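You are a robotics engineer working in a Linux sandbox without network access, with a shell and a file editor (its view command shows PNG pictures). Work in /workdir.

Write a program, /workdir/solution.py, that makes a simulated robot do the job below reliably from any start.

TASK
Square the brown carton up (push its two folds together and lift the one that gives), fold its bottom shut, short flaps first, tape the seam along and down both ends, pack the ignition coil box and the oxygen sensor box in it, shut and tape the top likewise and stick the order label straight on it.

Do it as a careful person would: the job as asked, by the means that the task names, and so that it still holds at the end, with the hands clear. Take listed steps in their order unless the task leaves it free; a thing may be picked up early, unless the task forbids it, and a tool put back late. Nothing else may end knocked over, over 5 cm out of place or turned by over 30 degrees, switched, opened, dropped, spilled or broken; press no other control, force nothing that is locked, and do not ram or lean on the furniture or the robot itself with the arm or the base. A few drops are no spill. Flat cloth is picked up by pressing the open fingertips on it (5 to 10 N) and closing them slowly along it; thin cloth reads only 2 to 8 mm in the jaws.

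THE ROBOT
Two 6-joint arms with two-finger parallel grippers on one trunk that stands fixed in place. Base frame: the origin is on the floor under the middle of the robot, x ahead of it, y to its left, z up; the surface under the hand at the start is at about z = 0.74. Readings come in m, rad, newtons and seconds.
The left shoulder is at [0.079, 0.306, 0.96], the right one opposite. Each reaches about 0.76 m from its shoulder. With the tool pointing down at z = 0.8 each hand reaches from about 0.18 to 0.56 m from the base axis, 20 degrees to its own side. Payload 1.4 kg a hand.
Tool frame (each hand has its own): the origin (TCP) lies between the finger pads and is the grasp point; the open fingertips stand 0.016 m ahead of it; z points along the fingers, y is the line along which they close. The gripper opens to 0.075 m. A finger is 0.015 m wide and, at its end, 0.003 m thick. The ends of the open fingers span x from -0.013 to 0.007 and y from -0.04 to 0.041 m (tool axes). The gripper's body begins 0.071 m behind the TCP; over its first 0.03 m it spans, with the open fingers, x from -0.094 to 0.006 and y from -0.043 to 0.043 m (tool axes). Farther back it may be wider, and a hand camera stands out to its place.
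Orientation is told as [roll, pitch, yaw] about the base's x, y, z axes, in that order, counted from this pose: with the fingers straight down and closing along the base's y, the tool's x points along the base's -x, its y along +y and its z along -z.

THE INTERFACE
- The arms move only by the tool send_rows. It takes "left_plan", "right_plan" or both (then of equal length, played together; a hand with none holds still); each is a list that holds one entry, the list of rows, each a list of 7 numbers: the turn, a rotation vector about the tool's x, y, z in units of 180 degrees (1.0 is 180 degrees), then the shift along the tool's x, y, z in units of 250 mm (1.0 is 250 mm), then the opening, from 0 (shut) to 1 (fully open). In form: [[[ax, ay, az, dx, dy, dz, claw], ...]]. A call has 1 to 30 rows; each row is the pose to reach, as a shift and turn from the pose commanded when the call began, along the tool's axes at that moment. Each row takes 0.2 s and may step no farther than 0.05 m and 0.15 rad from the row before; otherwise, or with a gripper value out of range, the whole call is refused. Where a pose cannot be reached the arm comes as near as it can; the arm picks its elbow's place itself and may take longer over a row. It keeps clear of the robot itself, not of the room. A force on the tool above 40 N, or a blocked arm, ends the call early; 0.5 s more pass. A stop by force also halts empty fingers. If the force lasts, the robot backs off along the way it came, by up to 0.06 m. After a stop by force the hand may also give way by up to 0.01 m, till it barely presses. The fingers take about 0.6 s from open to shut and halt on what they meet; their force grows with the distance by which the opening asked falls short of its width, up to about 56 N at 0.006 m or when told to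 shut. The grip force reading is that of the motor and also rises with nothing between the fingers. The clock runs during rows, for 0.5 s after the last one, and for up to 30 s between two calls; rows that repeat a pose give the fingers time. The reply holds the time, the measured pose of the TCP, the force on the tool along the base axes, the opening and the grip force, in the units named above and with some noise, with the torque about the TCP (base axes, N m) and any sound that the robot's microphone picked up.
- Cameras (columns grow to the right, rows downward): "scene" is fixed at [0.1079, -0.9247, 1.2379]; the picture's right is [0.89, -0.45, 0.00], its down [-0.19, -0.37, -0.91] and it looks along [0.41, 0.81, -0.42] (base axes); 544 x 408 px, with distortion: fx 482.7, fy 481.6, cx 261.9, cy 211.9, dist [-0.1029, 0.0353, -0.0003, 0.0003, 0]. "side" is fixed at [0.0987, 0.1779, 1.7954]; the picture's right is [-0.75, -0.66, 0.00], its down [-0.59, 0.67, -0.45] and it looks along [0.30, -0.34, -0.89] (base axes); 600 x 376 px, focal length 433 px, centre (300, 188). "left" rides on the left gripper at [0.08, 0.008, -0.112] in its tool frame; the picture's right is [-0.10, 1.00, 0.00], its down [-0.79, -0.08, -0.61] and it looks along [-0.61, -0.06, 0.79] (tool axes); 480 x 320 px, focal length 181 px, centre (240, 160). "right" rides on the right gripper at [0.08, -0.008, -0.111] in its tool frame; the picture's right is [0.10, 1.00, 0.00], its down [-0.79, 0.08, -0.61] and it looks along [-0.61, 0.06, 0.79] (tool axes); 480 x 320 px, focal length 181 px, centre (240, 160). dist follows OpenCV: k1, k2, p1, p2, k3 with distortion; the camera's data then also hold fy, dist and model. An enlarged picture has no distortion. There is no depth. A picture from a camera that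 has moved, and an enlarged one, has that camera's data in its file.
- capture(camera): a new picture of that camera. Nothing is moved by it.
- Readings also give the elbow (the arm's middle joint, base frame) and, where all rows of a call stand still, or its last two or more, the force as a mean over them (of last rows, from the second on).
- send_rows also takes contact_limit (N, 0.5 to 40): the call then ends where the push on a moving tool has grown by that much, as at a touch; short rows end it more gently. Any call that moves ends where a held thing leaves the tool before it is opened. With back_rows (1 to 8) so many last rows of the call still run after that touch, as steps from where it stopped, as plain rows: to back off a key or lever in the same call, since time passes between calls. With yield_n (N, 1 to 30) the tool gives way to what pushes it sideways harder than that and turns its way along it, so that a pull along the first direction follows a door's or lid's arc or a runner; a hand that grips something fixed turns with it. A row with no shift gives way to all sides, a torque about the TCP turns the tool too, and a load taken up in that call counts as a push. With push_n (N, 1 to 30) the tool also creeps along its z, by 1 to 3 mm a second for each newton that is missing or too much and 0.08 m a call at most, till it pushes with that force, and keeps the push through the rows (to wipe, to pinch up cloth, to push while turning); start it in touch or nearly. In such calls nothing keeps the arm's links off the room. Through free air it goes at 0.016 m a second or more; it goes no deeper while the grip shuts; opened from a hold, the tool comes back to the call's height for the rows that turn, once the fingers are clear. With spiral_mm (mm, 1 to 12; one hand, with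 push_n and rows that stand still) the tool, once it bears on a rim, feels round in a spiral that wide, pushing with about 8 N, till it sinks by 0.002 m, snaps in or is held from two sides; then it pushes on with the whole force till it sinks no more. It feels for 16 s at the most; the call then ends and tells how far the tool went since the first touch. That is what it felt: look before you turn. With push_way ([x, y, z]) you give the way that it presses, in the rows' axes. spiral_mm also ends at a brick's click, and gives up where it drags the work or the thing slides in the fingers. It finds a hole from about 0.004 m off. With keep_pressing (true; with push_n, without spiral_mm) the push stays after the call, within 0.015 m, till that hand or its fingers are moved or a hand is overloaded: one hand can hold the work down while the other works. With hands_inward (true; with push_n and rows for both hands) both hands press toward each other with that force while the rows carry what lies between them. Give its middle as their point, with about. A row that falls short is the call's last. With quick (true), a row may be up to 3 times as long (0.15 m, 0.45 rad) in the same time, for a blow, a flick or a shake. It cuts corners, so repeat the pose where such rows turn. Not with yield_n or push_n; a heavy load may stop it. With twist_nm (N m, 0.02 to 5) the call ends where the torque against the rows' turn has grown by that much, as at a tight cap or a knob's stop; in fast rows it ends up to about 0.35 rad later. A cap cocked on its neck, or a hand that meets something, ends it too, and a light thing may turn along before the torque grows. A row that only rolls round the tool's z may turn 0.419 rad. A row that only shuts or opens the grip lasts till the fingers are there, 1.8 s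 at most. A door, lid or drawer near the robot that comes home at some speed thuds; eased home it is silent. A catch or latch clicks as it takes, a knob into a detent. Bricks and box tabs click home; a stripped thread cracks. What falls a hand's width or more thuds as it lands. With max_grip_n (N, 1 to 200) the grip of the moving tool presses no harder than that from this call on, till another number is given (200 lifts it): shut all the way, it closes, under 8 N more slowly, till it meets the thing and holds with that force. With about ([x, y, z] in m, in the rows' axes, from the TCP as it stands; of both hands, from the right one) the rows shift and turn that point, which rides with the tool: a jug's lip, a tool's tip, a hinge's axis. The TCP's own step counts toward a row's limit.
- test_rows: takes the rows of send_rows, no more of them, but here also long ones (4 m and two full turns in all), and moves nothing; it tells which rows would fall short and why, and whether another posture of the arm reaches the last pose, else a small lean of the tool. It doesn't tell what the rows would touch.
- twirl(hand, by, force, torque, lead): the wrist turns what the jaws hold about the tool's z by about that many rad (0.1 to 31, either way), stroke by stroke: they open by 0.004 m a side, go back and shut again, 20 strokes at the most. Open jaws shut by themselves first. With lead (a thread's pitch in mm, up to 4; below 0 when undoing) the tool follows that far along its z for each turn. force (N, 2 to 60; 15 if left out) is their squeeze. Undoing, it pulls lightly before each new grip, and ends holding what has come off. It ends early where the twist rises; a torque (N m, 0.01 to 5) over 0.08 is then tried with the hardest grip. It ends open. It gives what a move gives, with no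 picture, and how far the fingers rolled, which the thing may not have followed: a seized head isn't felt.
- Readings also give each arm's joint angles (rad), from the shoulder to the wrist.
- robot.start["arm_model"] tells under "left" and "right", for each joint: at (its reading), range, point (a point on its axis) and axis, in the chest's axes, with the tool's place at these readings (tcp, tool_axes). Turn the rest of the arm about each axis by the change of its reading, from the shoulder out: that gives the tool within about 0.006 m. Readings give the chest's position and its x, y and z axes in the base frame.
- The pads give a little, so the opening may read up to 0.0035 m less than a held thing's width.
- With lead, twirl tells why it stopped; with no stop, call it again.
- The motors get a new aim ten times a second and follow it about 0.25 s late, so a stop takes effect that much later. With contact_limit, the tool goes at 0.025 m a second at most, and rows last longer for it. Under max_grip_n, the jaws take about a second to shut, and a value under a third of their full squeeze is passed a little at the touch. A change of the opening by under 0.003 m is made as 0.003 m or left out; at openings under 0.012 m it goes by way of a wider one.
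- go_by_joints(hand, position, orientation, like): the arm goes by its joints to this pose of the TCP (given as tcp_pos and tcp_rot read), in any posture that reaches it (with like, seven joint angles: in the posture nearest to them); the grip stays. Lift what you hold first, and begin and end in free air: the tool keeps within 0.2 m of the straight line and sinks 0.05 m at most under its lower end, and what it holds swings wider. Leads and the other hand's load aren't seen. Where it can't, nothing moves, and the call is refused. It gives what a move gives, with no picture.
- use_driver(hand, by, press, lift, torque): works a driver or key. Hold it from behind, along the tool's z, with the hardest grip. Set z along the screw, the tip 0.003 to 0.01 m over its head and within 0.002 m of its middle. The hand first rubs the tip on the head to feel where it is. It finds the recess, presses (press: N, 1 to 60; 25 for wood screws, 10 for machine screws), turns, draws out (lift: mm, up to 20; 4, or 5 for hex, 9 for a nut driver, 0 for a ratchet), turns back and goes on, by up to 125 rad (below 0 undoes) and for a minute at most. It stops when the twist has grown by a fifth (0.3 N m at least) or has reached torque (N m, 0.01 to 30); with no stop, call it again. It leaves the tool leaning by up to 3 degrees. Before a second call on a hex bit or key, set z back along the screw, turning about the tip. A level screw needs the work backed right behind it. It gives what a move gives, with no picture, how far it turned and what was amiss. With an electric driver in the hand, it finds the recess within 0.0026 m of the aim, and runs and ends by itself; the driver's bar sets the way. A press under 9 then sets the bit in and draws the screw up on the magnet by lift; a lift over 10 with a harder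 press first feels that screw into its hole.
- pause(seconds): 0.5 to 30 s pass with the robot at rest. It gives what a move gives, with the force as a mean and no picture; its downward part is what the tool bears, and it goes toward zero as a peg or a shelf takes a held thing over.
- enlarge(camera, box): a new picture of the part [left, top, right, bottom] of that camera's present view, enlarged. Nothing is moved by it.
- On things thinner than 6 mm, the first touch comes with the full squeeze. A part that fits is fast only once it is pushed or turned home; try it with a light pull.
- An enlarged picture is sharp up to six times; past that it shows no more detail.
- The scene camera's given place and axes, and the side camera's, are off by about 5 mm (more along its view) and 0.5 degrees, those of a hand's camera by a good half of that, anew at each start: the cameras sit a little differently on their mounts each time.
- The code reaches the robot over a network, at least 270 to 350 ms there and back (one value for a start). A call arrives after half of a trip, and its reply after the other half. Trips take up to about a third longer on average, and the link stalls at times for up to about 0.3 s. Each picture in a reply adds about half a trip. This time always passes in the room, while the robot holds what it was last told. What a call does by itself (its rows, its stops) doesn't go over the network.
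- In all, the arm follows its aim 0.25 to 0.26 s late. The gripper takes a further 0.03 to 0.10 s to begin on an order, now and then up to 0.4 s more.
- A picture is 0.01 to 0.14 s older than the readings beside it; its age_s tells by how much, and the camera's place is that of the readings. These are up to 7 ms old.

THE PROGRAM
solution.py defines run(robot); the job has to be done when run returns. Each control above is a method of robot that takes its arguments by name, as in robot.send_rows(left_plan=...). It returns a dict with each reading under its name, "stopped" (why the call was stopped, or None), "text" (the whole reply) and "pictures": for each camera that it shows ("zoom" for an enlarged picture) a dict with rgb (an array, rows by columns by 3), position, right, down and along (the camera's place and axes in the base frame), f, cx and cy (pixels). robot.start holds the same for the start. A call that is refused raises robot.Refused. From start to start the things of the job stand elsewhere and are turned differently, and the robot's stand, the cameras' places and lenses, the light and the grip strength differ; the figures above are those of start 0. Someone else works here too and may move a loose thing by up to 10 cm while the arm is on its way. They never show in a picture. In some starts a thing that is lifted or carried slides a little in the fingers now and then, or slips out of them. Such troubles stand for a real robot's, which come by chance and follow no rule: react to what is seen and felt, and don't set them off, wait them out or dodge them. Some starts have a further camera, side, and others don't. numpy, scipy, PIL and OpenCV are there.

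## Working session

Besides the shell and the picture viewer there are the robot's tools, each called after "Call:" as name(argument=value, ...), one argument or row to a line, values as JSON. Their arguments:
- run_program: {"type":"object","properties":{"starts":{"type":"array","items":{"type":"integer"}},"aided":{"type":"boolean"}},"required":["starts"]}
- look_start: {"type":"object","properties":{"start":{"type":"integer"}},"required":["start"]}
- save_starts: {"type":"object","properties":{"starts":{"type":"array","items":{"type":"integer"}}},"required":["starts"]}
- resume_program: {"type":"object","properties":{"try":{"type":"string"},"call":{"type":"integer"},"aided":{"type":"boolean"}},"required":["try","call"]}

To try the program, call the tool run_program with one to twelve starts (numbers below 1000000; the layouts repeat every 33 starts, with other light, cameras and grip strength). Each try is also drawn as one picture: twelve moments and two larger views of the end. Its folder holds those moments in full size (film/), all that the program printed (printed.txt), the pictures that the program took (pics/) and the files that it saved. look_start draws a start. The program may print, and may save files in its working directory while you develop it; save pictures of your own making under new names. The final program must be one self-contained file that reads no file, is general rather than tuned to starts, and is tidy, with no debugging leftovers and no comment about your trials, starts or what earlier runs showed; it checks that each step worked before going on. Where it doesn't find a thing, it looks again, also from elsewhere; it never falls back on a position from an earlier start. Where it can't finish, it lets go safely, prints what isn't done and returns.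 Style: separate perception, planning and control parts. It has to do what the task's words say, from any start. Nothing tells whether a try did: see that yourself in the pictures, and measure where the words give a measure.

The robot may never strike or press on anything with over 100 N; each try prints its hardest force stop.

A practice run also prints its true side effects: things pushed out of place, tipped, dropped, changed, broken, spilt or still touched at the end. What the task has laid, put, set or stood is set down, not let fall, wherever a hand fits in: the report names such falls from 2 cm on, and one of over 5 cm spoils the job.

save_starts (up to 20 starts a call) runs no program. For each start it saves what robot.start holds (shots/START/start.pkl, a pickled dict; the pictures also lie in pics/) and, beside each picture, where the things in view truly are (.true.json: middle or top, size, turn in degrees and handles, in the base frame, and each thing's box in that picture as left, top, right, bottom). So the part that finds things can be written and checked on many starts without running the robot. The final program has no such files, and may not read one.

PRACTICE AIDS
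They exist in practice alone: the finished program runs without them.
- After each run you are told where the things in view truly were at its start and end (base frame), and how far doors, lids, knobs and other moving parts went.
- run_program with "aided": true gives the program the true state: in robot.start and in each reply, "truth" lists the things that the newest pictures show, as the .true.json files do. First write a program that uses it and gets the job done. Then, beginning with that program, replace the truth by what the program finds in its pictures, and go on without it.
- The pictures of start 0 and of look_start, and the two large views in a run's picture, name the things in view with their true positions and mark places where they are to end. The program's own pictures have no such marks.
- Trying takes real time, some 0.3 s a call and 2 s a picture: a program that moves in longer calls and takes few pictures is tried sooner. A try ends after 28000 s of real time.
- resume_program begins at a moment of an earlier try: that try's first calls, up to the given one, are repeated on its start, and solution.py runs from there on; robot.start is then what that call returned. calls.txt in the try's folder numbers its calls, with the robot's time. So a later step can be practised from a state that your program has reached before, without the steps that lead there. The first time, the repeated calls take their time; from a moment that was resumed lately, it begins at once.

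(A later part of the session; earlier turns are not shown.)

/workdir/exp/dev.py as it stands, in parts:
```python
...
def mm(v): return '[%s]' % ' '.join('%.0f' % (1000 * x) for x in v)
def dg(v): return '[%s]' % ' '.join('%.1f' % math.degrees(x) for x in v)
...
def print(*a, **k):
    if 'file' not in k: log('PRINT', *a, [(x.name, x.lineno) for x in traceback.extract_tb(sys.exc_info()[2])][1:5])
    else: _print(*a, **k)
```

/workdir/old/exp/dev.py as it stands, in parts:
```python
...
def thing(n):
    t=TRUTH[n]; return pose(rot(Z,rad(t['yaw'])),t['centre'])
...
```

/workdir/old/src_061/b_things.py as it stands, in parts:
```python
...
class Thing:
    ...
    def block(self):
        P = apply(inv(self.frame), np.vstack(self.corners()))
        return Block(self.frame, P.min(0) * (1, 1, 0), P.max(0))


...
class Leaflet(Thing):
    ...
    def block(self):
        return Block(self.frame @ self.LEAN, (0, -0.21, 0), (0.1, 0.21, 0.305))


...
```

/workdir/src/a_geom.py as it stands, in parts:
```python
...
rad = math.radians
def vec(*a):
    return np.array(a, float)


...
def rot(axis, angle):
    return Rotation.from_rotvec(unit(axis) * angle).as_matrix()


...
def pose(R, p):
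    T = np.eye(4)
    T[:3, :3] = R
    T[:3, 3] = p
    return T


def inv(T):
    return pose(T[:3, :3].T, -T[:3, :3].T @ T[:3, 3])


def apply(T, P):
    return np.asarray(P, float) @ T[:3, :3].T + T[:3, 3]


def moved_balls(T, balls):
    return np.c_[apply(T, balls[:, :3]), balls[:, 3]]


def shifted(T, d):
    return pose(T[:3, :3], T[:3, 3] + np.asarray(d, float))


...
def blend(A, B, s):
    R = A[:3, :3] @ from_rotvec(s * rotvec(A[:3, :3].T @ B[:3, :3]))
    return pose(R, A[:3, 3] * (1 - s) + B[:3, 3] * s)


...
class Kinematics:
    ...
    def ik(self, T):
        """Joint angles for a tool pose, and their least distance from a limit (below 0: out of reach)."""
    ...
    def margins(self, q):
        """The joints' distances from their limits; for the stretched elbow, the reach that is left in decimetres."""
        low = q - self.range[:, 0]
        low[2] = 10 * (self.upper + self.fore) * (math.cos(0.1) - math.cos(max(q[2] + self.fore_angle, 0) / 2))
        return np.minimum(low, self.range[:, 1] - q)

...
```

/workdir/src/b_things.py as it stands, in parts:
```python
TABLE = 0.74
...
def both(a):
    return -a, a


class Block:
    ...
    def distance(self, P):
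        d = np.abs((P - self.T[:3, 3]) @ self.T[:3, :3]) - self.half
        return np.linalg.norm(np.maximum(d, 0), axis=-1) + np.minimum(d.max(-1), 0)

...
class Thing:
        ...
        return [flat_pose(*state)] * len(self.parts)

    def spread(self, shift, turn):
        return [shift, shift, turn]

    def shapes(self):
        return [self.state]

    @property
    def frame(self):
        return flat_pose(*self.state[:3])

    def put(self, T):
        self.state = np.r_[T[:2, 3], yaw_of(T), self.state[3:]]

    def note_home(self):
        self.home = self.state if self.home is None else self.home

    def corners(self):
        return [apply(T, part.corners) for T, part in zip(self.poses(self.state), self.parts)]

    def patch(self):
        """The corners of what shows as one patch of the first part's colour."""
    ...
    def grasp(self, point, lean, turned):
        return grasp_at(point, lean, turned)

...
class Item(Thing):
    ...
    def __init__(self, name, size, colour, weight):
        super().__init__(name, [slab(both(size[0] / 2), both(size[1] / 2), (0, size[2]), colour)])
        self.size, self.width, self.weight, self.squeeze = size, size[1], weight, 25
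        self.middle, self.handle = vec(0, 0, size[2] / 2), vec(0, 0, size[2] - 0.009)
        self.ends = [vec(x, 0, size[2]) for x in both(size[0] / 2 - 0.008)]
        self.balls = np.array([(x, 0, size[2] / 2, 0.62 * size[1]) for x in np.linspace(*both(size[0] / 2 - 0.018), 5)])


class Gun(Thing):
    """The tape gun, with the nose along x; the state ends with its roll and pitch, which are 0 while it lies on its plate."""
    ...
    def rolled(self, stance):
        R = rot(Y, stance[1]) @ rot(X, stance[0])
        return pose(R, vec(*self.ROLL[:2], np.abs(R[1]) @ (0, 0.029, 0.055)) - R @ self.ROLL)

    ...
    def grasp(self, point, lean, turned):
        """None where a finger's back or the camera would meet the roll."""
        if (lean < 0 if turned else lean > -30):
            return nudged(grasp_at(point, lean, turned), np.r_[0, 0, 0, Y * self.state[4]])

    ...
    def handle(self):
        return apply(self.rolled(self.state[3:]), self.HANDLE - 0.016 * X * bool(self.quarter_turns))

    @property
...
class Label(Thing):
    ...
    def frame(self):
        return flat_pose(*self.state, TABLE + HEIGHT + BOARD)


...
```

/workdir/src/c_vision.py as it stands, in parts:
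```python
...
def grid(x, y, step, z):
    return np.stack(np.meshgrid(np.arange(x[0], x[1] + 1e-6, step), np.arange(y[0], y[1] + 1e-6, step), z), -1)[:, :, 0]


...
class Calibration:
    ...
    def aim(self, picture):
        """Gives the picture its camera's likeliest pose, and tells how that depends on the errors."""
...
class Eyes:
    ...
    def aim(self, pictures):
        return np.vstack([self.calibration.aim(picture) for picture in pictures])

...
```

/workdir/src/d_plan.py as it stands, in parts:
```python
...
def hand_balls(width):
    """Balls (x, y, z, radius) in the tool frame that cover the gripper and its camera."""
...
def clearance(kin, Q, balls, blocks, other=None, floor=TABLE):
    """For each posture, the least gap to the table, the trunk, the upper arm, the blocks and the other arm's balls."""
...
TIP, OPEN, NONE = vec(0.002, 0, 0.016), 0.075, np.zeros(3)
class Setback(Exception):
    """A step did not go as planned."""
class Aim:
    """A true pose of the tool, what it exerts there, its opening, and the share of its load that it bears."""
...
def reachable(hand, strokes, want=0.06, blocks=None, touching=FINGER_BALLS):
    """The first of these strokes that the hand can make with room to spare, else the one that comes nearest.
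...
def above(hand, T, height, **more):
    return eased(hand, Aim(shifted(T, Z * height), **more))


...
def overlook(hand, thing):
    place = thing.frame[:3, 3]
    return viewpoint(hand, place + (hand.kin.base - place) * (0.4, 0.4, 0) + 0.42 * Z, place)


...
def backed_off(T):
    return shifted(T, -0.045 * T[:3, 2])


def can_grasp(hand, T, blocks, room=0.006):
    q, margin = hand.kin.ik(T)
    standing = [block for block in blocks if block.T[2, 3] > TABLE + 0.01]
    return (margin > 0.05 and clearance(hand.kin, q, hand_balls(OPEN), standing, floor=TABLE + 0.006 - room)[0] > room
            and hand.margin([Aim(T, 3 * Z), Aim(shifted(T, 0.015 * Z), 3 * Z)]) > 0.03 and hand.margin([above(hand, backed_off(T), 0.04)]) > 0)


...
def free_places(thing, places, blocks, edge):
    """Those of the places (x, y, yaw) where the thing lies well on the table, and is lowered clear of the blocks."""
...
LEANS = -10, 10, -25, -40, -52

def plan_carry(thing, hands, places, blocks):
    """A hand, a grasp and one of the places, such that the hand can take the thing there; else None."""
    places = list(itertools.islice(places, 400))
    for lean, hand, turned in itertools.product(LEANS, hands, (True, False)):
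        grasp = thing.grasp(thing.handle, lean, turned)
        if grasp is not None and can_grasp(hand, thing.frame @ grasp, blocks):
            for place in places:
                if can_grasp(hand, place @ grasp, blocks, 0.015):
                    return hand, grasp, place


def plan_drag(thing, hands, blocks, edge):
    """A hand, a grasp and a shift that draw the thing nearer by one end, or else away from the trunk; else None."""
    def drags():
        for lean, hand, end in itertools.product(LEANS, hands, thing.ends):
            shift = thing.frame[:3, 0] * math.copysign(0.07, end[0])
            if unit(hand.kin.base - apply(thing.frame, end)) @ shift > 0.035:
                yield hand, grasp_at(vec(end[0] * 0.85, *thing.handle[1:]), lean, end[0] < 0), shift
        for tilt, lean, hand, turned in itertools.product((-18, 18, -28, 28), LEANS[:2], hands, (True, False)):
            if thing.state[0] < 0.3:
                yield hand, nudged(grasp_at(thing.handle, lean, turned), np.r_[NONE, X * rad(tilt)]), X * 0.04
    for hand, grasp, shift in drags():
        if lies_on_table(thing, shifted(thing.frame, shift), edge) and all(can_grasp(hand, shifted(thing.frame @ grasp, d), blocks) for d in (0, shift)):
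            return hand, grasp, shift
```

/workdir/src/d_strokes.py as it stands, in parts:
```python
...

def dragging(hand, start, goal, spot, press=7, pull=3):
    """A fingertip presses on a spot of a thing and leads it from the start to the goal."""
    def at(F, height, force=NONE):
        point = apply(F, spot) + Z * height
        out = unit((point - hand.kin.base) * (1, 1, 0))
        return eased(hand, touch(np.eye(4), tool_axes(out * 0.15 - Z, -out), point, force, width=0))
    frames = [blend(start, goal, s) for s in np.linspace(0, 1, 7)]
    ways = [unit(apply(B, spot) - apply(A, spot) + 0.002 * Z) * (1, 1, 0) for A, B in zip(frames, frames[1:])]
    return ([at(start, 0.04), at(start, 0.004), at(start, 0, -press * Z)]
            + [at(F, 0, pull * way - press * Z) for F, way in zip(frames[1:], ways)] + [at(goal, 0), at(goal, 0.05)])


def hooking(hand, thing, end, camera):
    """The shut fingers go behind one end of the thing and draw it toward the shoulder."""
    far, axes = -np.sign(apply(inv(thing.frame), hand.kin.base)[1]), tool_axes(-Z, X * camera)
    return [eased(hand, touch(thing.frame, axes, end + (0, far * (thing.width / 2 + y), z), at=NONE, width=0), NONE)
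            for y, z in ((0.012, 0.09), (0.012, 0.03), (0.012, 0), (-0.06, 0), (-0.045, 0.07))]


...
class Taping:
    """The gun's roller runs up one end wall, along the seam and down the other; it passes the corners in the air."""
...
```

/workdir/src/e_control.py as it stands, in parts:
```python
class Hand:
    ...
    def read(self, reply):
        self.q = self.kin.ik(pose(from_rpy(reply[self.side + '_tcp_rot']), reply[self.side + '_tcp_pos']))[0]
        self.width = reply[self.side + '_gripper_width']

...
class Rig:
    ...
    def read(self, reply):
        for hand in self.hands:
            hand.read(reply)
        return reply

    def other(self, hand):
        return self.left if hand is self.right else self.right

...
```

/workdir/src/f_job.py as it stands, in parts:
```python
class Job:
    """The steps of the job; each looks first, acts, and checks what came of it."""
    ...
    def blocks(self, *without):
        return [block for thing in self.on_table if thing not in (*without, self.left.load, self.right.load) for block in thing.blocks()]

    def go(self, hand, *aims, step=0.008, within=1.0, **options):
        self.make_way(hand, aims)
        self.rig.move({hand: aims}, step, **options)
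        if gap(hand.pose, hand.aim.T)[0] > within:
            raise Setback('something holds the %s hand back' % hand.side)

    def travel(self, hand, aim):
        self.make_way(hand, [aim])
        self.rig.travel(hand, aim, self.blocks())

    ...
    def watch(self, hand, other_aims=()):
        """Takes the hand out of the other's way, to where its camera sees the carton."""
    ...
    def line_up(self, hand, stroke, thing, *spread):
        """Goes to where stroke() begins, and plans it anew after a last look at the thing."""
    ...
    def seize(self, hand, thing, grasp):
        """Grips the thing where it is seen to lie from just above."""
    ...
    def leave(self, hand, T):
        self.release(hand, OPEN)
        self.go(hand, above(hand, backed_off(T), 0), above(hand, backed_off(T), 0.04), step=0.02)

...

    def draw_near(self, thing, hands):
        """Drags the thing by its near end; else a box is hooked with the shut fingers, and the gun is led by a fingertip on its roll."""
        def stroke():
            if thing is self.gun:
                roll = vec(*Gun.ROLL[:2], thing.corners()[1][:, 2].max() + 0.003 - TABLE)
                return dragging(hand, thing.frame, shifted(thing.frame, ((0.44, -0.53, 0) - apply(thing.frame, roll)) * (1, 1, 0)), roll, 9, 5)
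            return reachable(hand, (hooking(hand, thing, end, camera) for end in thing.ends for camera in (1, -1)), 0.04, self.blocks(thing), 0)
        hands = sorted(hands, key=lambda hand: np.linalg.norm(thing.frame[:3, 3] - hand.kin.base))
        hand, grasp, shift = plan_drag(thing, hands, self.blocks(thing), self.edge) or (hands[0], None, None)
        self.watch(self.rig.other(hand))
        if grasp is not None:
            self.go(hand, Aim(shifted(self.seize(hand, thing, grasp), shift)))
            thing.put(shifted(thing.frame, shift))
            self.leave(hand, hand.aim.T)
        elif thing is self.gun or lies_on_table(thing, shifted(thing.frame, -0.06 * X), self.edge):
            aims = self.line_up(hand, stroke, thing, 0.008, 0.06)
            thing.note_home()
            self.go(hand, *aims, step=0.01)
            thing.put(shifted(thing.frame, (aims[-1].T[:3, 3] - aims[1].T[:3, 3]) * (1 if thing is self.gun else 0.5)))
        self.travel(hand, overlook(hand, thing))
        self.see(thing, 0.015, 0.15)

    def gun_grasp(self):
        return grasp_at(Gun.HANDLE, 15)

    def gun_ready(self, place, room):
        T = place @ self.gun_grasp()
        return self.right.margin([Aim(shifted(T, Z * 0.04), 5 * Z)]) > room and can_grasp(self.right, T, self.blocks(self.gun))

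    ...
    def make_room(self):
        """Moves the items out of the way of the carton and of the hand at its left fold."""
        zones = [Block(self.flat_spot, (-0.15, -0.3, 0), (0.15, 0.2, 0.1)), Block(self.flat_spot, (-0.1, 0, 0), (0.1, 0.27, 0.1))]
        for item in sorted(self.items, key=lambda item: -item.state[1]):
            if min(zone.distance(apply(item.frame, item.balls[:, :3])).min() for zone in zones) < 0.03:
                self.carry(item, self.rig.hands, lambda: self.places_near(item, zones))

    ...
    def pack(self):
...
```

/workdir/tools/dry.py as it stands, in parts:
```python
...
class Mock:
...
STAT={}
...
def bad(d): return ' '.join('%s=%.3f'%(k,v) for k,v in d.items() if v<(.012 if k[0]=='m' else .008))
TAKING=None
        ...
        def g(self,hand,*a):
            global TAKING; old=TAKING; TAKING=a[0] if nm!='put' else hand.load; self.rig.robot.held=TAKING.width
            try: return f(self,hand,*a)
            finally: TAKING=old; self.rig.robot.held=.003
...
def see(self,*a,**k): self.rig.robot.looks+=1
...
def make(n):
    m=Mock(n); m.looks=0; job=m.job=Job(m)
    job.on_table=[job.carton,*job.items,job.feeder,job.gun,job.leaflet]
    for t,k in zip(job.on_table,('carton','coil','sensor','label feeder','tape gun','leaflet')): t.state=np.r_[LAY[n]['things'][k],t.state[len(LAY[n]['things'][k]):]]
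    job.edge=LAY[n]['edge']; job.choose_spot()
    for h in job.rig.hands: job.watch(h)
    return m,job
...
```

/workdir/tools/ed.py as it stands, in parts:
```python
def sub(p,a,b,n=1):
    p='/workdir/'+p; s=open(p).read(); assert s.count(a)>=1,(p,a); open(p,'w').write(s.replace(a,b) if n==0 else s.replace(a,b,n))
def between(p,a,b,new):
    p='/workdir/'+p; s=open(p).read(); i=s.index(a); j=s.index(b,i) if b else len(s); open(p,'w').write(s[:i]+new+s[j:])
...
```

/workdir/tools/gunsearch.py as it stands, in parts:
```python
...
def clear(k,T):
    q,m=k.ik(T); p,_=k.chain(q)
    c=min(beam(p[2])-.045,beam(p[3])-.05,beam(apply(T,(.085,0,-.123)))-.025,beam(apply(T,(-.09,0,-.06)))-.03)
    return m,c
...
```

```bash
cd /workdir && cat exp/dev.py exp/drop.py tools/dry_extra.py tools/dryall.sh tools/ed.py; cat tools/lib.py | head -60
```

```text
import os, time, pickle, json, traceback, io, sys
np.set_printoptions(precision=3, suppress=True, linewidth=200)
TRUTH = {}; DEV = dict(t=0, calls=0, look=0, seen=set())
def log(*a):
    with open('log.txt', 'a') as f: print(*a, file=f)
def mm(v): return '[%s]' % ' '.join('%.0f' % (1000 * x) for x in v)
def dg(v): return '[%s]' % ' '.join('%.1f' % math.degrees(x) for x in v)
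def note_truth(r):
    t = r.get('truth')
    if t is None: return
    DEV['seen'] = set()
    for x in (t['things'] if isinstance(t, dict) else t): TRUTH[x['name']] = dict(x, when=DEV['t']); DEV['seen'].add(x['name'])
class Proxy:
    def __init__(s, robot):
        s.robot, s.start, s.Refused = robot, robot.start, robot.Refused; note_truth(robot.start)
    def __getattr__(s, name):
        def call(**k):
            DEV['calls'] += 1
            if time.time() - BEGUN > LIMIT: raise RuntimeError('real time limit')
            try: r = getattr(s.robot, name)(**k)
            except s.Refused as e: log('   REFUSED', name, str(e)[:300]); raise
            DEV['t'] = r.get('time_s', DEV['t']); note_truth(r)
            if 'left_ft_force' in r: DEV['reply'] = {k: v for k, v in r.items() if k != 'pictures'}
            extra = [l for l in r['text'].split('\n') if l and not l.startswith(('left_', 'right_', 'chest', 'time_s', 'left joints', 'right joints', 'truth', 'stops so far'))]
            if extra and name not in ('capture', 'enlarge'): log('   TEXT', name, str(extra)[:330])
            return r
        return call
class _P(pickle.Pickler):
    def persistent_id(s, o):
        if isinstance(o, Proxy): return 'robot'
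        if isinstance(o, type) and globals().get(o.__name__) is o and o.__module__ == Proxy.__module__: return o.__name__
    def reducer_override(s, o):
        if isinstance(o, Picture):
            d = {k: v for k, v in vars(o).items() if k not in ('rgb', 'light', 'warm', 'green', 'maps', 'free')}
            return _Pic, (d, cv2.imencode('.jpg', o.rgb, [cv2.IMWRITE_JPEG_QUALITY, 96, cv2.IMWRITE_JPEG_SAMPLING_FACTOR, cv2.IMWRITE_JPEG_SAMPLING_FACTOR_444])[1], cv2.imencode('.png', (np.clip(o.free, 0, 9) * 1000).astype(np.uint16))[1])
        return NotImplemented
class _Pic:
    def __new__(cls, d, rgb, free):
        p = Picture(dict(rgb=cv2.imdecode(rgb, 1), right=X, down=Y, along=Z, position=Z, f=1, cx=0, cy=0), ''); vars(p).update(d)
        p.free = cv2.imdecode(free, -1).astype(np.float32) / 1000
        return p
def dump(o, f):
    with open(f, 'wb') as h: _P(h).dump(o)
def undump(f, robot=None):
    class U(pickle.Unpickler):
        def persistent_load(s, i): return robot if i == 'robot' else globals()[i]
    return U(open(f, 'rb')).load()
def overlay(p, things, scale=1.5):
    im = p.rgb[:, :, ::-1].copy(); im = cv2.resize(im, None, fx=scale, fy=scale, interpolation=cv2.INTER_CUBIC)
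    e = Edges(p, [x for t in things for x in t.parts], [T for t in things for T in t.poses(t.state)])
    for u, o in zip(e.U, e.outline): cv2.circle(im, tuple(np.round(((u + .5) * scale - .5) * 16).astype(int)), 18, (0, 0, 255) if o else (255, 255, 0), -1, cv2.LINE_AA, 4)
    return im
def fresh(n): return TRUTH.get(n) if n in TRUTH and DEV['t'] - TRUTH[n]['when'] < 3 else None
def flaps_truth(end=''):
    s = ''
    for n in ['left wall'] + ['%s %s flap' % (a, e) for e in ('bottom', 'top') for a in ('front', 'right', 'back', 'left')]:
        t = fresh('brown carton ' + n)
        if t and abs(t['now']) > 1.5 and (end in n or 'wall' in n): s += ' %s=%.0f' % (''.join(w[0] for w in n.split()[:2]), t['now'])
    return s
def true_roller(h):
    g, c = fresh('red tape gun'), TRUTH.get('brown carton')
    if not (g and c): return ''
    top = DEV['job'].carton.top; R = rot(Z, yaw_of(top) + wrap(rad(c['yaw'] + 90) - yaw_of(top), math.pi))
    mid = c['centre'] - R[:, 0] * 0.07675 * np.sign((c['centre'] - top[:3, 3]) @ R[:, 0]); mid[2] = top[2, 3]
    G = (h.pose @ inv(h.grasp))[:3, :3]; a, b = G @ unit((-0.093, -0.0192, 0)), unit(np.subtract(g['handles'][0], g['centre']))
    return ' R' + mm((g['centre'] + from_rotvec(np.cross(a, b)) @ G @ (Gun.ROLLER * (1, 1, 0)) - mid) @ R)
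def versus(t):
    s = '%s %s %s' % (t.name.split()[-2 if 'box' in t.name else -1], mm(t.state[:2]), dg(t.state[2:]))
    if isinstance(t, Held):
        d = inv(t.hand.grasp) @ t.seat; s = 'HELD slip %s %s' % (mm(d[:3, 3]), dg(rotvec(d[:3, :3])))
        if 'job' in DEV: s += ' roller %s%s' % (mm(apply(inv(DEV['job'].carton.top) @ t.poses(t.state)[0], Gun.ROLLER)), true_roller(t.hand))
    elif isinstance(t, Carton):
        P = t.poses(t.state); E = [min((T[:3, 3] - x['centre'] for T in P[:4]), key=np.linalg.norm) for x in map(fresh, ('brown carton', 'brown carton back wall', 'brown carton left wall', 'brown carton right wall')) if x]
        x = fresh('brown carton')
        if E: s += ' E%s' % mm(np.mean(E, 0))
        if x: s += ' %.0f t%s' % (wrap(math.degrees(t.state[2]) - x['yaw'] - 90, 180), x['tilt'])
        s += flaps_truth('top' if t.stance >= 2 else '')
    else:
        x = fresh({'tape gun': 'red tape gun'}.get(t.name, t.name))
        if x and t.name != 'leaflet': s += ' E%s %.0f t%s' % (mm(t.state[:2] - x['centre'][:2]), wrap(math.degrees(t.state[2]) - x['yaw'], 360 if isinstance(t, Gun) else 90), x['tilt'])
    return s
def hooks():
    _match, _fit, _play, _travel = Eyes.match, fit, Rig.play, Rig.travel
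    def fit2(things, spreads, pictures, doubt):
        r = _fit(things, spreads, pictures, doubt); DEV['fits'].append((r, list(pictures), r[0] @ np.linalg.solve(doubt, r[0])))
        if len(DEV['fits']) == 1:
            ims = [overlay(p, things) for p in pictures]; ims = [cv2.resize(im, (640, 427), interpolation=cv2.INTER_AREA) for im in ims]
            ims += [0 * ims[0]] * (-len(ims) % 3)
            cv2.imwrite('m%03d.jpg' % DEV['look'], np.vstack([np.hstack(ims[i:i + 3]) for i in range(0, len(ims), 3)]))
        return r
    globals()['fit'] = fit2
    def match(self, things, spreads, pictures, *a, **k):
        DEV['look'] += 1; DEV['fits'] = []; dump((things, spreads, pictures, self.calibration, dict(TRUTH)), 'm%03d.pkl' % DEV['look'])
        ok = _match(self, things, spreads, pictures, *a, **k)
        q = ' > '.join(' '.join('%s%d/%d' % (p.camera[:2], f, n) for p, f, n in zip(ps, *r[2].sum(1))) + ' x%.0f' % chi for r, ps, chi in DEV['fits'][:1] + DEV['fits'][1:][-1:])
        log('  m%d %s %s | %s' % (DEV['look'], 'ok' if ok else 'NO', ' ; '.join(versus(t) for t in things), q))
        return ok
    Eyes.match = match
    def play(self, plans, **o):
        try: return _play(self, plans, **o)
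        finally:
            f = [x for x in traceback.extract_stack() if x.name not in ('go', 'travel', 'play', 'move', 'grip', 'line_up', 'pinch')][-1]
            s = '    . %.0f c%d %s:%d' % (DEV['t'], DEV['calls'], f.name, f.lineno)
            for h in plans: s += ' |%s %s e%s F[%s] w%.1f' % (h.side[0], mm(h.point()), mm(h.point() - apply(h.aim.T, TIP)), ' '.join('%.0f' % v for v in DEV['reply'][h.side + '_ft_force']), h.width * 1000)
            if f.name == 'tape' and self.right in plans: s += true_roller(self.right)
            x = fresh('brown carton')
            log(s + (' C%s %.0f t%s' % (mm(x['centre']), x['yaw'], x['tilt']) if x else '') + flaps_truth('top' if DEV['job'].carton.stance >= 2 else ''))
    Rig.play = play
def run(robot):
    robot = Proxy(robot); hooks(); t0 = time.time(); first = 0
    if RESUME:
        global STOP
        c = [(undump('/workdir/runs/%s/s%02d.pkl' % r[:2], robot), r) for r in RESUME]
        (job, dev), r = min(c, key=lambda c: abs(c[0][1]['t'] - robot.start['time_s'])); DEV.update(dev); first, STOP = r[1:]
        if first <= 20: job.label = None
        job.rig.read(robot.start); [job.rig.relax(h) for h in job.rig.hands]
    else: job = Job(robot)
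    DEV['job'] = job
    for i, (name, f, *a) in list(enumerate(job.steps() + [('end', None)]))[first:]:
        dump((job, {k: DEV[k] for k in ('calls', 'look', 't')}), 's%02d.pkl' % i)
        log('STEP %d %s t=%.0f call=%d real=%.0f' % (i, name, DEV['t'], DEV['calls'], time.time() - t0))
        try:
            if i >= STOP or not f: extra(job); break
            if not RETRY: f(*a)
            elif not job.attempt(name, f, *a): log('GAVE UP'); break
        except Exception as e:
            log('FAILED', repr(e), [(x.name, x.lineno) for x in traceback.extract_tb(e.__traceback__)][1:]); break
RESUME, STOP, RETRY = None, 99, False
def extra(job): pass
_tc, _ai = tape_contrast, area_inside
def tape_contrast(carton, pictures):
    c = _tc(carton, pictures); log('  TAPE', ' '.join('%.0f' % (100 * v) for v in c))
    return c if STRICT else c * 0 + 1
def area_inside(item, carton, pictures):
    a = _ai(item, carton, pictures); log('  INSIDE %s %.2f' % (item.name, a))
    return a if STRICT else 1
_feel = Taping.feel
def _f(self, hand, axis): log('  FEEL', mm(self.miss(hand))); _feel(self, hand, axis)
Taping.feel = _f
STRICT, BEGUN, LIMIT = True, time.time(), 2900
_print = print
def print(*a, **k):
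    if 'file' not in k: log('PRINT', *a, [(x.name, x.lineno) for x in traceback.extract_tb(sys.exc_info()[2])][1:5])
    else: _print(*a, **k)
STOP = 4
def extra(job):
    k = int(job.rig.robot.start['left_tcp_pos'][0] * 1e4); rng = np.random.default_rng(k); job.patience = 99
    right, gun = job.right, job.gun
    job.watch(job.left)
    top = flat_pose(job.spot[0], -0.105, rad(52), TABLE + HEIGHT + FLAP)
    def ready():
        job.right_gun()
        if not job.gun_ready(gun.frame, 0.03): job.park_gun()
    def where(s):
        job.rig.robot.capture(camera='scene'); g = TRUTH['red tape gun']; log('   %s GUN' % s, mm(g['centre']), g['yaw'], g['tilt'], mm(g['handles'][0]), DEV['t'] - g['when'])
    _send = Rig.send
    def send(self, orders, **o):
        if right not in orders: return _send(self, orders, **o)
        Rig.send = _send; rows = orders[right]; i = int(rng.integers(len(rows) // 2, len(rows))); rows = rows[:i + 2].copy(); rows[i:, 6] = 0.05
        log('DROP at row', i, 'of', len(orders[right]))
        try: _send(self, {right: rows}, **o)
        finally: self.relax(right); right.load = None; self.pause(0.5)
        raise Setback('test drop')
    for n in range(9):
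        if time.time() - BEGUN > 1200: break
        try:
            if n == k % 2:
                log('TEST FLIP')
                places = list(itertools.product((0.42, 0.46, 0.5), (-0.62, -0.66), np.radians(range(-30, 180, 15))))
                job.carry(gun, [right], lambda: (T @ gun.rolled(gun.STANCES[2]) for T in free_places(gun, places, job.blocks(gun), job.edge)))
                aims = job.line_up(right, lambda: reachable(right, (sweeping(right, gun.frame, Gun.ROLL + (0, -0.045, 0.078), -1, c, 35) for c in (1, -1)), 0.04), gun, 0.008, 0.06)
                job.go(right, *aims)
            else:
                job.take(right, gun, job.gun_grasp()); Rig.send = send
                job.travel(right, Taping(shifted(top, -Z * FLAP * (n % 2)), right.grasp).onto_first_end()[0])
        except Setback as e: log('PRINT test', e)
        where('FALLEN'); job.recover()
        ok = job.attempt('ready', ready); where('RESULT %s' % ok)
        if not ok: break
Job.see=lambda self,*a,**k:(see(self),[])[1]
tape_contrast=lambda *a:np.ones(3)
area_inside=lambda *a:1
Taping.feel=_feel
_dn=Job.draw_near
def dn(self,thing,hands):
    global TAKING; TAKING=thing; before=thing.state.copy(); last=[]; w=self.line_up
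    self.line_up=lambda h,*a:(last.append((h,w(h,*a))),last[-1][1])[1]
    try: _dn(self,thing,hands)
    finally: del self.line_up; TAKING=None
    m=self.rig.robot; m.hops=getattr(m,'hops','')+(' HOOK-' if last else ' NONE-' if np.allclose(before,thing.state) else ' DRAG-')+thing.name[:4]
    if last and thing is not self.gun:
        after=thing.state; thing.state=before; hand,aims=last[-1]; p,q=apply(inv(thing.frame),[aims[2].T[:3,3],aims[3].T[:3,3]]); piv=-p[0]*.45
        if abs(p[1]-q[1])<.03 or abs(p[0])<.02: thing.put(thing.frame@pose(np.eye(3),(q-p)*(1,1,0)*.87))
        else: thing.put(thing.frame@pose(rot(Z,math.atan(-np.sign(p[1])*.062/(p[0]-piv))),X*piv)@pose(np.eye(3),-X*piv))
Job.draw_near=dn
Job.check_grasp=lambda *a:None
_put=Job.put
def put(self,hand,place):
    m=self.rig.robot; t=hand.load; _put(self,hand,place)
    if os.environ.get('PUTS'): m.hops=getattr(m,'hops','')+' put%s%s'%(mm(t.state[:2]),np.degrees(t.state[2:]).round())
Job.put=put
#!/bin/bash
cd /workdir; export OMP_NUM_THREADS=1 OPENBLAS_NUM_THREADS=1
python3 tools/dry.py "$@" $(seq 0 16) > /tmp/d1.txt 2>&1 & python3 tools/dry.py "$@" $(seq 17 32) > /tmp/d2.txt 2>&1; wait; cat /tmp/d1.txt /tmp/d2.txt
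def sub(p,a,b,n=1):
    p='/workdir/'+p; s=open(p).read(); assert s.count(a)>=1,(p,a); open(p,'w').write(s.replace(a,b) if n==0 else s.replace(a,b,n))
def between(p,a,b,new):
    p='/workdir/'+p; s=open(p).read(); i=s.index(a); j=s.index(b,i) if b else len(s); open(p,'w').write(s[:i]+new+s[j:])
G,T,V,P,S,C,J=['src/%s.py'%n for n in 'a_geom b_things c_vision d_plan d_strokes e_control f_job'.split()]
import sys,time,os; sys.path.insert(0,'/workdir/tools')
from util import *
for _f in sorted(glob.glob('/workdir/src/*.py'))+['/workdir/exp/dev.py']: exec(compile(open(_f).read(),_f,'exec'))
print=log=_print
_s=start(5); K={h:Kinematics(_s['arm_model'][h],np.array(_s['chest position'])) for h in('left','right')}
```

```bash
cd /workdir && export OMP_NUM_THREADS=1 && cat > /tmp/g1.py <<'E'
import sys; sys.argv=sys.argv[:1]; __name__='x'
exec(open('/workdir/tools/dry.py').read())
m,job=make(5); g=job.gun; R=job.right
job.on_table=[t for t in job.on_table if t not in job.items]
job.carton.stance=1; job.carton.state=vec(job.spot[0],-.105,rad(52),1.57,.8,1.57,.8,1.57)
def why(hand,T,blocks,room=.006):
    q, margin = hand.kin.ik(T)
    standing = [block for block in blocks if block.T[2, 3] > TABLE + 0.01]
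    if margin<=.05: return 'j%d'%hand.kin.margins(q).argmin()
    if clearance(hand.kin, q, hand_balls(OPEN), [], floor=TABLE + 0.006 - room)[0] <= room: return 'fl'
    if clearance(hand.kin, q, hand_balls(OPEN), standing, floor=TABLE + 0.006 - room)[0] <= room: return 'bl'
    if hand.margin([Aim(T, 3 * Z), Aim(shifted(T, 0.015 * Z), 3 * Z)]) <= 0.03: return 'ma'
    if hand.margin([above(hand, backed_off(T), 0.04)]) <= 0: return 'bo'
    return 'OK'
for st in range(4):
    print('stance',st)
    for yaw in range(-180,180,30):
        g.state=vec(.46,-.56,rad(yaw),*Gun.STANCES[st]); s=''
        for turned in (True,False):
            for lean in LEANS+(25,40):
                gr=g.grasp(g.handle,lean,turned)
                if gr is not None: s+=' %s%d:%s'%('T' if turned else 'F',lean,why(R,g.frame@gr,job.blocks(g)))
        print(yaw,mm(g.handle),s)
E
python3 /tmp/g1.py
```

```text
stance 0
-180 [-55 -19 29]  T-10:j5 T-25:j5 T-40:j5 T-52:j5 F-10:OK F10:j2 F-25:OK F25:j3 F40:j3
-150 [-55 -19 29]  T-10:j5 T-25:j5 T-40:j5 T-52:j3 F-10:OK F10:j2 F-25:OK F25:j3 F40:j3
-120 [-55 -19 29]  T-10:OK T-25:OK T-40:OK T-52:j5 F-10:OK F10:OK F-25:OK F25:OK F40:OK
-90 [-55 -19 29]  T-10:OK T-25:OK T-40:OK T-52:OK F-10:j5 F10:OK F-25:j5 F25:OK F40:OK
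-60 [-55 -19 29]  T-10:OK T-25:OK T-40:OK T-52:OK F-10:j5 F10:j5 F-25:j5 F25:j5 F40:j5
-30 [-55 -19 29]  T-10:OK T-25:OK T-40:OK T-52:OK F-10:j5 F10:j5 F-25:j5 F25:j5 F40:j5
0 [-55 -19 29]  T-10:OK T-25:OK T-40:OK T-52:OK F-10:j5 F10:j5 F-25:j5 F25:j5 F40:j5
30 [-55 -19 29]  T-10:OK T-25:OK T-40:OK T-52:OK F-10:OK F10:OK F-25:j5 F25:OK F40:OK
60 [-55 -19 29]  T-10:OK T-25:OK T-40:j3 T-52:j3 F-10:OK F10:OK F-25:OK F25:j2 F40:j3
90 [-55 -19 29]  T-10:j5 T-25:j5 T-40:j5 T-52:j3 F-10:OK F10:j2 F-25:OK F25:j3 F40:j3
120 [-55 -19 29]  T-10:j5 T-25:j5 T-40:j5 T-52:j5 F-10:j2 F10:j2 F-25:OK F25:j3 F40:j3
150 [-55 -19 29]  T-10:j5 T-25:j5 T-40:j5 T-52:j5 F-10:j2 F10:j3 F-25:OK F25:j3 F40:j3
stance 1
-180 [-73 7 40]  T-10:j5 T-25:j5 T-40:j5 T-52:j3 F-10:j3 F10:j3 F-25:j2 F25:j3 F40:j3
-150 [-73 7 40]  T-10:j3 T-25:j3 T-40:j3 T-52:j3 F-10:j2 F10:j3 F-25:j2 F25:j3 F40:j3
-120 [-73 7 40]  T-10:OK T-25:j3 T-40:j3 T-52:j3 F-10:OK F10:j2 F-25:OK F25:j3 F40:j3
-90 [-73 7 40]  T-10:OK T-25:OK T-40:fl T-52:fl F-10:OK F10:OK F-25:OK F25:fl F40:fl
-60 [-73 7 40]  T-10:OK T-25:OK T-40:fl T-52:fl F-10:j5 F10:j5 F-25:j5 F25:j5 F40:j5
-30 [-73 7 40]  T-10:OK T-25:OK T-40:fl T-52:j3 F-10:j5 F10:j5 F-25:j5 F25:j5 F40:j5
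0 [-73 7 40]  T-10:OK T-25:OK T-40:fl T-52:fl F-10:j5 F10:j5 F-25:j5 F25:j5 F40:j5
30 [-73 7 40]  T-10:OK T-25:OK T-40:fl T-52:fl F-10:OK F10:OK F-25:OK F25:fl F40:fl
60 [-73 7 40]  T-10:OK T-25:j3 T-40:j3 T-52:j3 F-10:OK F10:j3 F-25:OK F25:j3 F40:j3
90 [-73 7 40]  T-10:j5 T-25:j5 T-40:j3 T-52:j3 F-10:j3 F10:j3 F-25:j2 F25:j3 F40:j3
120 [-73 7 40]  T-10:j5 T-25:j5 T-40:j5 T-52:j5 F-10:j3 F10:j3 F-25:j2 F25:j3 F40:j3
150 [-73 7 40]  T-10:j5 T-25:j5 T-40:j5 T-52:j5 F-10:j3 F10:j3 F-25:j2 F25:j3 F40:j3
stance 2
-180 [-16 7 152]  T-10:j5 T-25:j5 T-40:j5 T-52:j5 F-10:OK F10:OK F-25:OK F25:OK F40:j2
-150 [-16 7 152]  T-10:OK T-25:OK T-40:OK T-52:OK F-10:OK F10:OK F-25:OK F25:OK F40:ma
-120 [-16 7 152]  T-10:j3 T-25:j3 T-40:OK T-52:OK F-10:j3 F10:j3 F-25:j3 F25:ma F40:OK
-90 [-16 7 152]  T-10:j3 T-25:j3 T-40:j3 T-52:OK F-10:j3 F10:j3 F-25:j3 F25:j3 F40:j5
-60 [-16 7 152]  T-10:j3 T-25:j3 T-40:j3 T-52:OK F-10:j3 F10:j5 F-25:j3 F25:j5 F40:j5
-30 [-16 7 152]  T-10:j3 T-25:j3 T-40:j3 T-52:OK F-10:j5 F10:j5 F-25:j3 F25:j5 F40:j5
0 [-16 7 152]  T-10:j3 T-25:j3 T-40:j3 T-52:OK F-10:j3 F10:j5 F-25:j3 F25:j5 F40:j5
30 [-16 7 152]  T-10:j3 T-25:j3 T-40:j3 T-52:OK F-10:j3 F10:j3 F-25:j3 F25:j3 F40:OK
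60 [-16 7 152]  T-10:OK T-25:OK T-40:OK T-52:OK F-10:j3 F10:OK F-25:j3 F25:OK F40:OK
90 [-16 7 152]  T-10:OK T-25:j5 T-40:j5 T-52:j5 F-10:OK F10:OK F-25:OK F25:OK F40:OK
120 [-16 7 152]  T-10:j5 T-25:j5 T-40:j5 T-52:j5 F-10:OK F10:OK F-25:OK F25:OK F40:ma
150 [-16 7 152]  T-10:j5 T-25:j5 T-40:j5 T-52:j5 F-10:OK F10:OK F-25:OK F25:OK F40:j2
stance 3
-180 [-71 34 22]  T-10:j5 T-25:j5 T-40:j5 T-52:j5 F-10:j2 F10:j3 F-25:fl F25:j3 F40:j3
-150 [-71 34 22]  T-10:j5 T-25:j5 T-40:j3 T-52:j3 F-10:j2 F10:j2 F-25:fl F25:j3 F40:j3
-120 [-71 34 22]  T-10:fl T-25:fl T-40:j3 T-52:j3 F-10:fl F10:j2 F-25:fl F25:j2 F40:j3
-90 [-71 34 22]  T-10:fl T-25:fl T-40:OK T-52:fl F-10:fl F10:fl F-25:j5 F25:OK F40:fl
-60 [-71 34 22]  T-10:fl T-25:fl T-40:OK T-52:fl F-10:j5 F10:j5 F-25:j5 F25:j5 F40:j5
-30 [-71 34 22]  T-10:fl T-25:fl T-40:OK T-52:fl F-10:j5 F10:j5 F-25:j5 F25:j5 F40:j5
0 [-71 34 22]  T-10:fl T-25:fl T-40:OK T-52:fl F-10:j5 F10:j5 F-25:j5 F25:j5 F40:j5
30 [-71 34 22]  T-10:fl T-25:fl T-40:OK T-52:fl F-10:fl F10:fl F-25:fl F25:OK F40:fl
60 [-71 34 22]  T-10:fl T-25:fl T-40:j5 T-52:j5 F-10:fl F10:fl F-25:fl F25:OK F40:j3
90 [-71 34 22]  T-10:j5 T-25:j5 T-40:j5 T-52:j5 F-10:fl F10:j2 F-25:fl F25:j3 F40:j3
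120 [-71 34 22]  T-10:j5 T-25:j5 T-40:j5 T-52:j5 F-10:j2 F10:j3 F-25:fl F25:j3 F40:j3
150 [-71 34 22]  T-10:j5 T-25:j5 T-40:j5 T-52:j5 F-10:j2 F10:j3 F-25:fl F25:j3 F40:j3
```

```bash
cd /workdir && export OMP_NUM_THREADS=1 && cp -r src old/src_069 && cat > /tmp/e.py <<'E'
exec(open('/workdir/tools/ed.py').read())
sub(T,"""        return apply(self.rolled(self.state[3:]), self.HANDLE - 0.016 * X * bool(self.quarter_turns))
""","""        return apply(self.rolled(self.state[3:]), self.HANDLE - ((0, 0, 0), (0.016, 0, 0), (0.016, 0, 0.005))[self.quarter_turns])
""")
sub(T,"""    @property
    def balls(self):
        return moved_balls(self.rolled""","""    @property
    def tops(self):
        return [apply(self.rolled(self.state[3:]), self.ROLL) * (1, 1, 2) - 0.002 * Z]

    @property
    def balls(self):
        return moved_balls(self.rolled""")
sub(T,"""        self.balls = np.array([(x, 0, size[2] / 2""","""        self.tops = [vec(x * size[0], 0, size[2]) for x in (0, -0.3, 0.3)]
        self.balls = np.array([(x, 0, size[2] / 2""")
sub(S,"def dragging(hand, start, goal, spot, press=7, pull=3):","def dragging(hand, start, goal, spot, weight=0.0):")
sub(S,"""    frames = [blend(start, goal, s) for s in np.linspace(0, 1, 7)]
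""","""    press, pull = 7 + 0.4 * weight, 3 + 0.4 * weight
    frames = [blend(start, goal, s) for s in np.linspace(0, 1, 7)]
""")
between(P,"def plan_carry(","def plan_drag(",'''def grasps(thing, hands, T, blocks, room=0.006):
    """The hands and grasps that fit the thing where it lies at T."""
    for lean, hand, turned in itertools.product(LEANS, hands, (True, False)):
        grasp = thing.grasp(thing.handle, lean, turned)
        if grasp is not None and can_grasp(hand, T @ grasp, blocks, room):
            yield hand, grasp


def plan_carry(thing, hands, places, blocks):
    """A hand, a grasp and one of the places, such that the hand can take the thing there; else None."""
    places = list(itertools.islice(places, 400))
    for hand, grasp in grasps(thing, hands, thing.frame, blocks):
        for place in places:
            if can_grasp(hand, place @ grasp, blocks, 0.015):
                return hand, grasp, place


def plan_slide(thing, hands, blocks, edge):
    """The least shift by which the thing slides past the blocks to where a hand can grasp it; else None."""
    def room(shift):
        P = np.add(apply(thing.frame, thing.balls[:, :3]), np.linspace(0, shift, 9)[:, None])
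        return min((block.distance(P) - thing.balls[:, 3]).min() for block in blocks)
    shifts = sorted(grid(both(0.26), both(0.26), 0.02, 0).reshape(-1, 3), key=np.linalg.norm)[9:]
    for T in free_places(thing, thing.state[:3] + shifts, blocks, edge):
        shift = T[:3, 3] - thing.frame[:3, 3]
        if room(shift) >= min(0, room(NONE) - 0.002) and all(any(grasps(thing, hands, shifted(T, -d), blocks, 0.015)) for d in (0, shift / 4)):
            return shift


''')
between(J,"    def draw_near(","    def gun_grasp(",'''    def draw_near(self, thing, hands):
        """Drags the thing by one end, or slides it under a fingertip; a box that lies too far for that is hooked."""
        def sliding_stroke():
            return reachable(hand, (dragging(hand, thing.frame, shifted(thing.frame, shift), top, thing.weight) for top in thing.tops), 0.04, blocks)

        def hooking_stroke():
            return reachable(hand, (hooking(hand, thing, end, camera) for end in thing.ends for camera in (1, -1)), 0.04, blocks, 0)
        hands, blocks = sorted(hands, key=lambda hand: np.linalg.norm(thing.frame[:3, 3] - hand.kin.base)), self.blocks(thing)
        hand, grasp, shift = plan_drag(thing, hands, blocks, self.edge) or (hands[0], None, None)
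        hook = thing is not self.gun and np.linalg.norm(thing.state[:2] - hand.kin.base[:2]) > 0.47
        if grasp is None and not hook:
            shift = plan_slide(thing, hands, blocks, self.edge)
            if shift is None:
                raise Setback('the %s is hemmed in' % thing.name)
        self.watch(self.rig.other(hand))
        if grasp is not None:
            self.go(hand, Aim(shifted(self.seize(hand, thing, grasp), shift)))
            self.leave(hand, hand.aim.T)
        else:
            aims = self.line_up(hand, hooking_stroke if hook else sliding_stroke, thing, 0.008, 0.06)
            shift = (aims[-1].T[:3, 3] - aims[1].T[:3, 3]) / 2 if hook else shift
            thing.note_home()
            self.go(hand, *aims, step=0.01)
        thing.put(shifted(thing.frame, shift))
        self.travel(hand, overlook(hand, thing))
        self.see(thing, 0.015, 0.15)

''')
E
python3 /tmp/e.py
cat > tools/drytele.py <<'E'
"""teleport an item 4-10 cm at a seize; run make_room .. pack"""
import sys; seeds=sys.argv[1:]; sys.argv=sys.argv[:1]; __name__='x'
exec(open('/workdir/tools/dry.py').read())
for seed in (range(int(seeds[0]),int(seeds[1])) if len(seeds)==2 else map(int,seeds)):
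    rng=np.random.default_rng(seed); n=seed%33; m,job=make(n); s='%d '%seed; t0=time.time()
    def tele():
        it=job.items[rng.integers(2)]; old=it.state
        for _ in range(200):
            a=rng.uniform(0,6.3); it.state=old+np.r_[rng.uniform(.04,.1)*vec(np.cos(a),np.sin(a)),rng.uniform(-.3,.3)]
            P=apply(it.frame,grid(both(it.size[0]/2),both(it.size[1]/2),.005,[.005]).reshape(-1,3))
            if all(b.distance(P).min()>.01 for b in job.blocks(it)) and apply(inv(job.edge),P)[:,0].min()>0: return '%s %s %s '%(it.name[:3],mm(it.state[:2]),dg(it.state[2:]))
        it.state=old; return '-'
    try:
        job.gun.state[:3]=.45,-.68,.6
        if seed%2: s+=tele()
        STAT.clear(); job.make_room()
        job.carton.stance=3; job.carton.state=vec(job.spot[0],-.215,rad(12),1.57,0,0,0,0)
        if not seed%2: s+='P '+tele()
        job.pack(); job.pack()
    except Setback as e: s+='FAIL %s %s'%(e,[(x.name,x.lineno) for x in traceback.extract_tb(e.__traceback__)][1:4])+str([mm(i.state[:2])+dg(i.state[2:]) for i in job.items+[job.feeder]])
    print(s,getattr(m,'hops',''),m.calls,bad(STAT),'%.0fs'%(time.time()-t0),flush=True)
E
cat > tools/dry_extra.py <<'E'
Job.see=lambda self,*a,**k:(see(self),[])[1]
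tape_contrast=lambda *a:np.ones(3)
area_inside=lambda *a:1
Taping.feel=_feel
_dn=Job.draw_near
def dn(self,thing,hands):
    global TAKING; TAKING=thing; before=thing.state.copy(); last=[]; w=self.line_up
    self.line_up=lambda h,f,*a:(last.append((h,w(h,f,*a),f.__name__)),last[-1][1])[1]
    try: _dn(self,thing,hands)
    finally: del self.line_up; TAKING=None
    m=self.rig.robot; m.hops=getattr(m,'hops','')+(' '+last[-1][2][:4].upper()+'-' if last else ' DRAG-')+thing.name[:4]
    if last and last[-1][2][:4]=='hook':
        after=thing.state; thing.state=before; hand,aims,_=last[-1]; p,q=apply(inv(thing.frame),[aims[2].T[:3,3],aims[3].T[:3,3]]); piv=-p[0]*.45
        if abs(p[1]-q[1])<.03 or abs(p[0])<.02: thing.put(thing.frame@pose(np.eye(3),(q-p)*(1,1,0)*.87))
        else: thing.put(thing.frame@pose(rot(Z,math.atan(-np.sign(p[1])*.062/(p[0]-piv))),X*piv)@pose(np.eye(3),-X*piv))
Job.draw_near=dn
Job.check_grasp=lambda *a:None
_put=Job.put
def put(self,hand,place):
    m=self.rig.robot; t=hand.load; _put(self,hand,place)
    if os.environ.get('PUTS'): m.hops=getattr(m,'hops','')+' put%s%s'%(mm(t.state[:2]),np.degrees(t.state[2:]).round())
Job.put=put
E
(PUTS=1 timeout 560 python3 tools/drygun.py 0 120 > /tmp/g.txt 2>&1 &) ; timeout 560 python3 tools/drytele.py 0 200 > /tmp/t.txt 2>&1; wc -l /tmp/g.txt /tmp/t.txt; grep -c FAIL /tmp/g.txt /tmp/t.txt; grep FAIL /tmp/g.txt | cut -c1-260; grep FAIL /tmp/t.txt | cut -c1-330; tail -3 /tmp/t.txt
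```

```text
  120 /tmp/g.txt
   54 /tmp/t.txt
  174 total
/tmp/g.txt:2
/tmp/t.txt:0
79 [637 -690] [152.2 -90.0 -22.0] FAIL the tape gun is hemmed in [('right_gun', 263), ('carry', 203), ('dn', 9)]  2  1s
106 [655 -703] [-135.7 -90.0 -22.0] FAIL the tape gun is hemmed in [('right_gun', 263), ('carry', 203), ('dn', 9)]  2  1s
51 ign [475 125] [-164.5]   44  9s
52 P oxy [524 229] [123.3]   50  12s
53 oxy [631 148] [-153.0]   41  10s
```

```bash
cd /workdir && grep "=" /tmp/g.txt | cut -c1-250 | head -40; echo; grep -E "HOOK|SLID|DRAG|=" /tmp/t.txt | cut -c1-200
```

```text
4 [644 -505] [171.4 -90.0 -22.0]   SLID-tape put[460 -560][ 60. -90. -22.] put[460 -560][-30.   0.   0.] put[451 -612][25.  0.  0.] 32 mr=-0.034 5s
23 [574 -451] [-133.6 0.0 0.0]   put[431 -612][25.  0.  0.] 11 mr=-0.003 1s
27 [575 -588] [-136.3 0.0 0.0]   SLID-tape put[451 -612][25.  0.  0.] 16 mr=0.011 1s
40 [397 -430] [152.0 -90.0 -22.0]   put[460 -560][-105.    0.    0.] 11 mr=-0.037 1s
41 [647 -397] [-134.6 0.0 0.0]   SLID-tape put[451 -612][25.  0.  0.] 15 mr=0.011 1s
43 [563 -702] [-172.7 -90.0 -22.0]   SLID-tape put[460 -560][ 60. -90. -22.] put[460 -560][-30.   0.   0.] put[451 -612][25.  0.  0.] 31 mr=-0.035 6s
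45 [540 -498] [94.9 0.0 0.0]   SLID-tape put[451 -612][25.  0.  0.] 13 mr=0.011 1s
54 [442 -502] [-151.2 -180.0 -4.0]   put[460 -560][  60. -180.   -4.] put[460 -560][-60. -90.  48.] put[460 -560][-30.   0.   0.] put[411 -612][25.  0.  0.] 35 mr=-0.028 obstr=0.003 5s
55 [613 -354] [-101.3 -90.0 -22.0]   SLID-tape put[460 -560][ 60. -90. -22.] put[460 -560][-30.   0.   0.] put[451 -612][25.  0.  0.] 33 mr=-0.003 5s
59 [545 -373] [-137.8 0.0 0.0]   put[491 -612][25.  0.  0.] 11 mr=-0.008 1s
64 [644 -500] [-156.3 -90.0 -22.0]   SLID-tape put[460 -560][ 60. -90. -22.] put[460 -560][-30.   0.   0.] put[451 -612][25.  0.  0.] 31 mr=-0.033 5s
82 [654 -548] [158.0 -90.0 -22.0]   SLID-tape put[460 -560][ 60. -90. -22.] put[460 -560][-30.   0.   0.] put[451 -612][25.  0.  0.] 31 mr=-0.002 6s
105 [559 -304] [-145.1 0.0 0.0]   put[451 -612][25.  0.  0.] 12 mr=0.011 1s
107 [562 -519] [1.0 0.0 0.0]   put[471 -612][25.  0.  0.] 10 obstr=0.003 1s

1 ign [496 68] [-137.6]   DRAG-oxyg 58  13s
11 ign [309 259] [-99.9]   SLID-oxyg 44  10s
13 oxy [371 84] [74.8]   59 obstl=0.006 11s
24 P ign [366 117] [-74.8]   HOOK-oxyg DRAG-oxyg 70 obstl=-0.002 obstr=0.007 13s
25 oxy [470 -31] [-136.5]   50 ml=0.012 obstl=0.003 obstr=0.006 11s
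29 oxy [527 -17] [-177.1]   HOOK-oxyg 54 obstr=0.008 10s
34 P ign [478 101] [-159.8]   DRAG-oxyg 58  15s
36 P ign [428 286] [108.7]   41 obstl=-0.004 9s
37 ign [336 265] [-147.5]   42 obstl=0.008 9s
46 P oxy [366 179] [87.2]   DRAG-oxyg 60 obstl=0.006 13s
50 P oxy [705 -65] [-120.7]   HOOK-oxyg 51  14s
```

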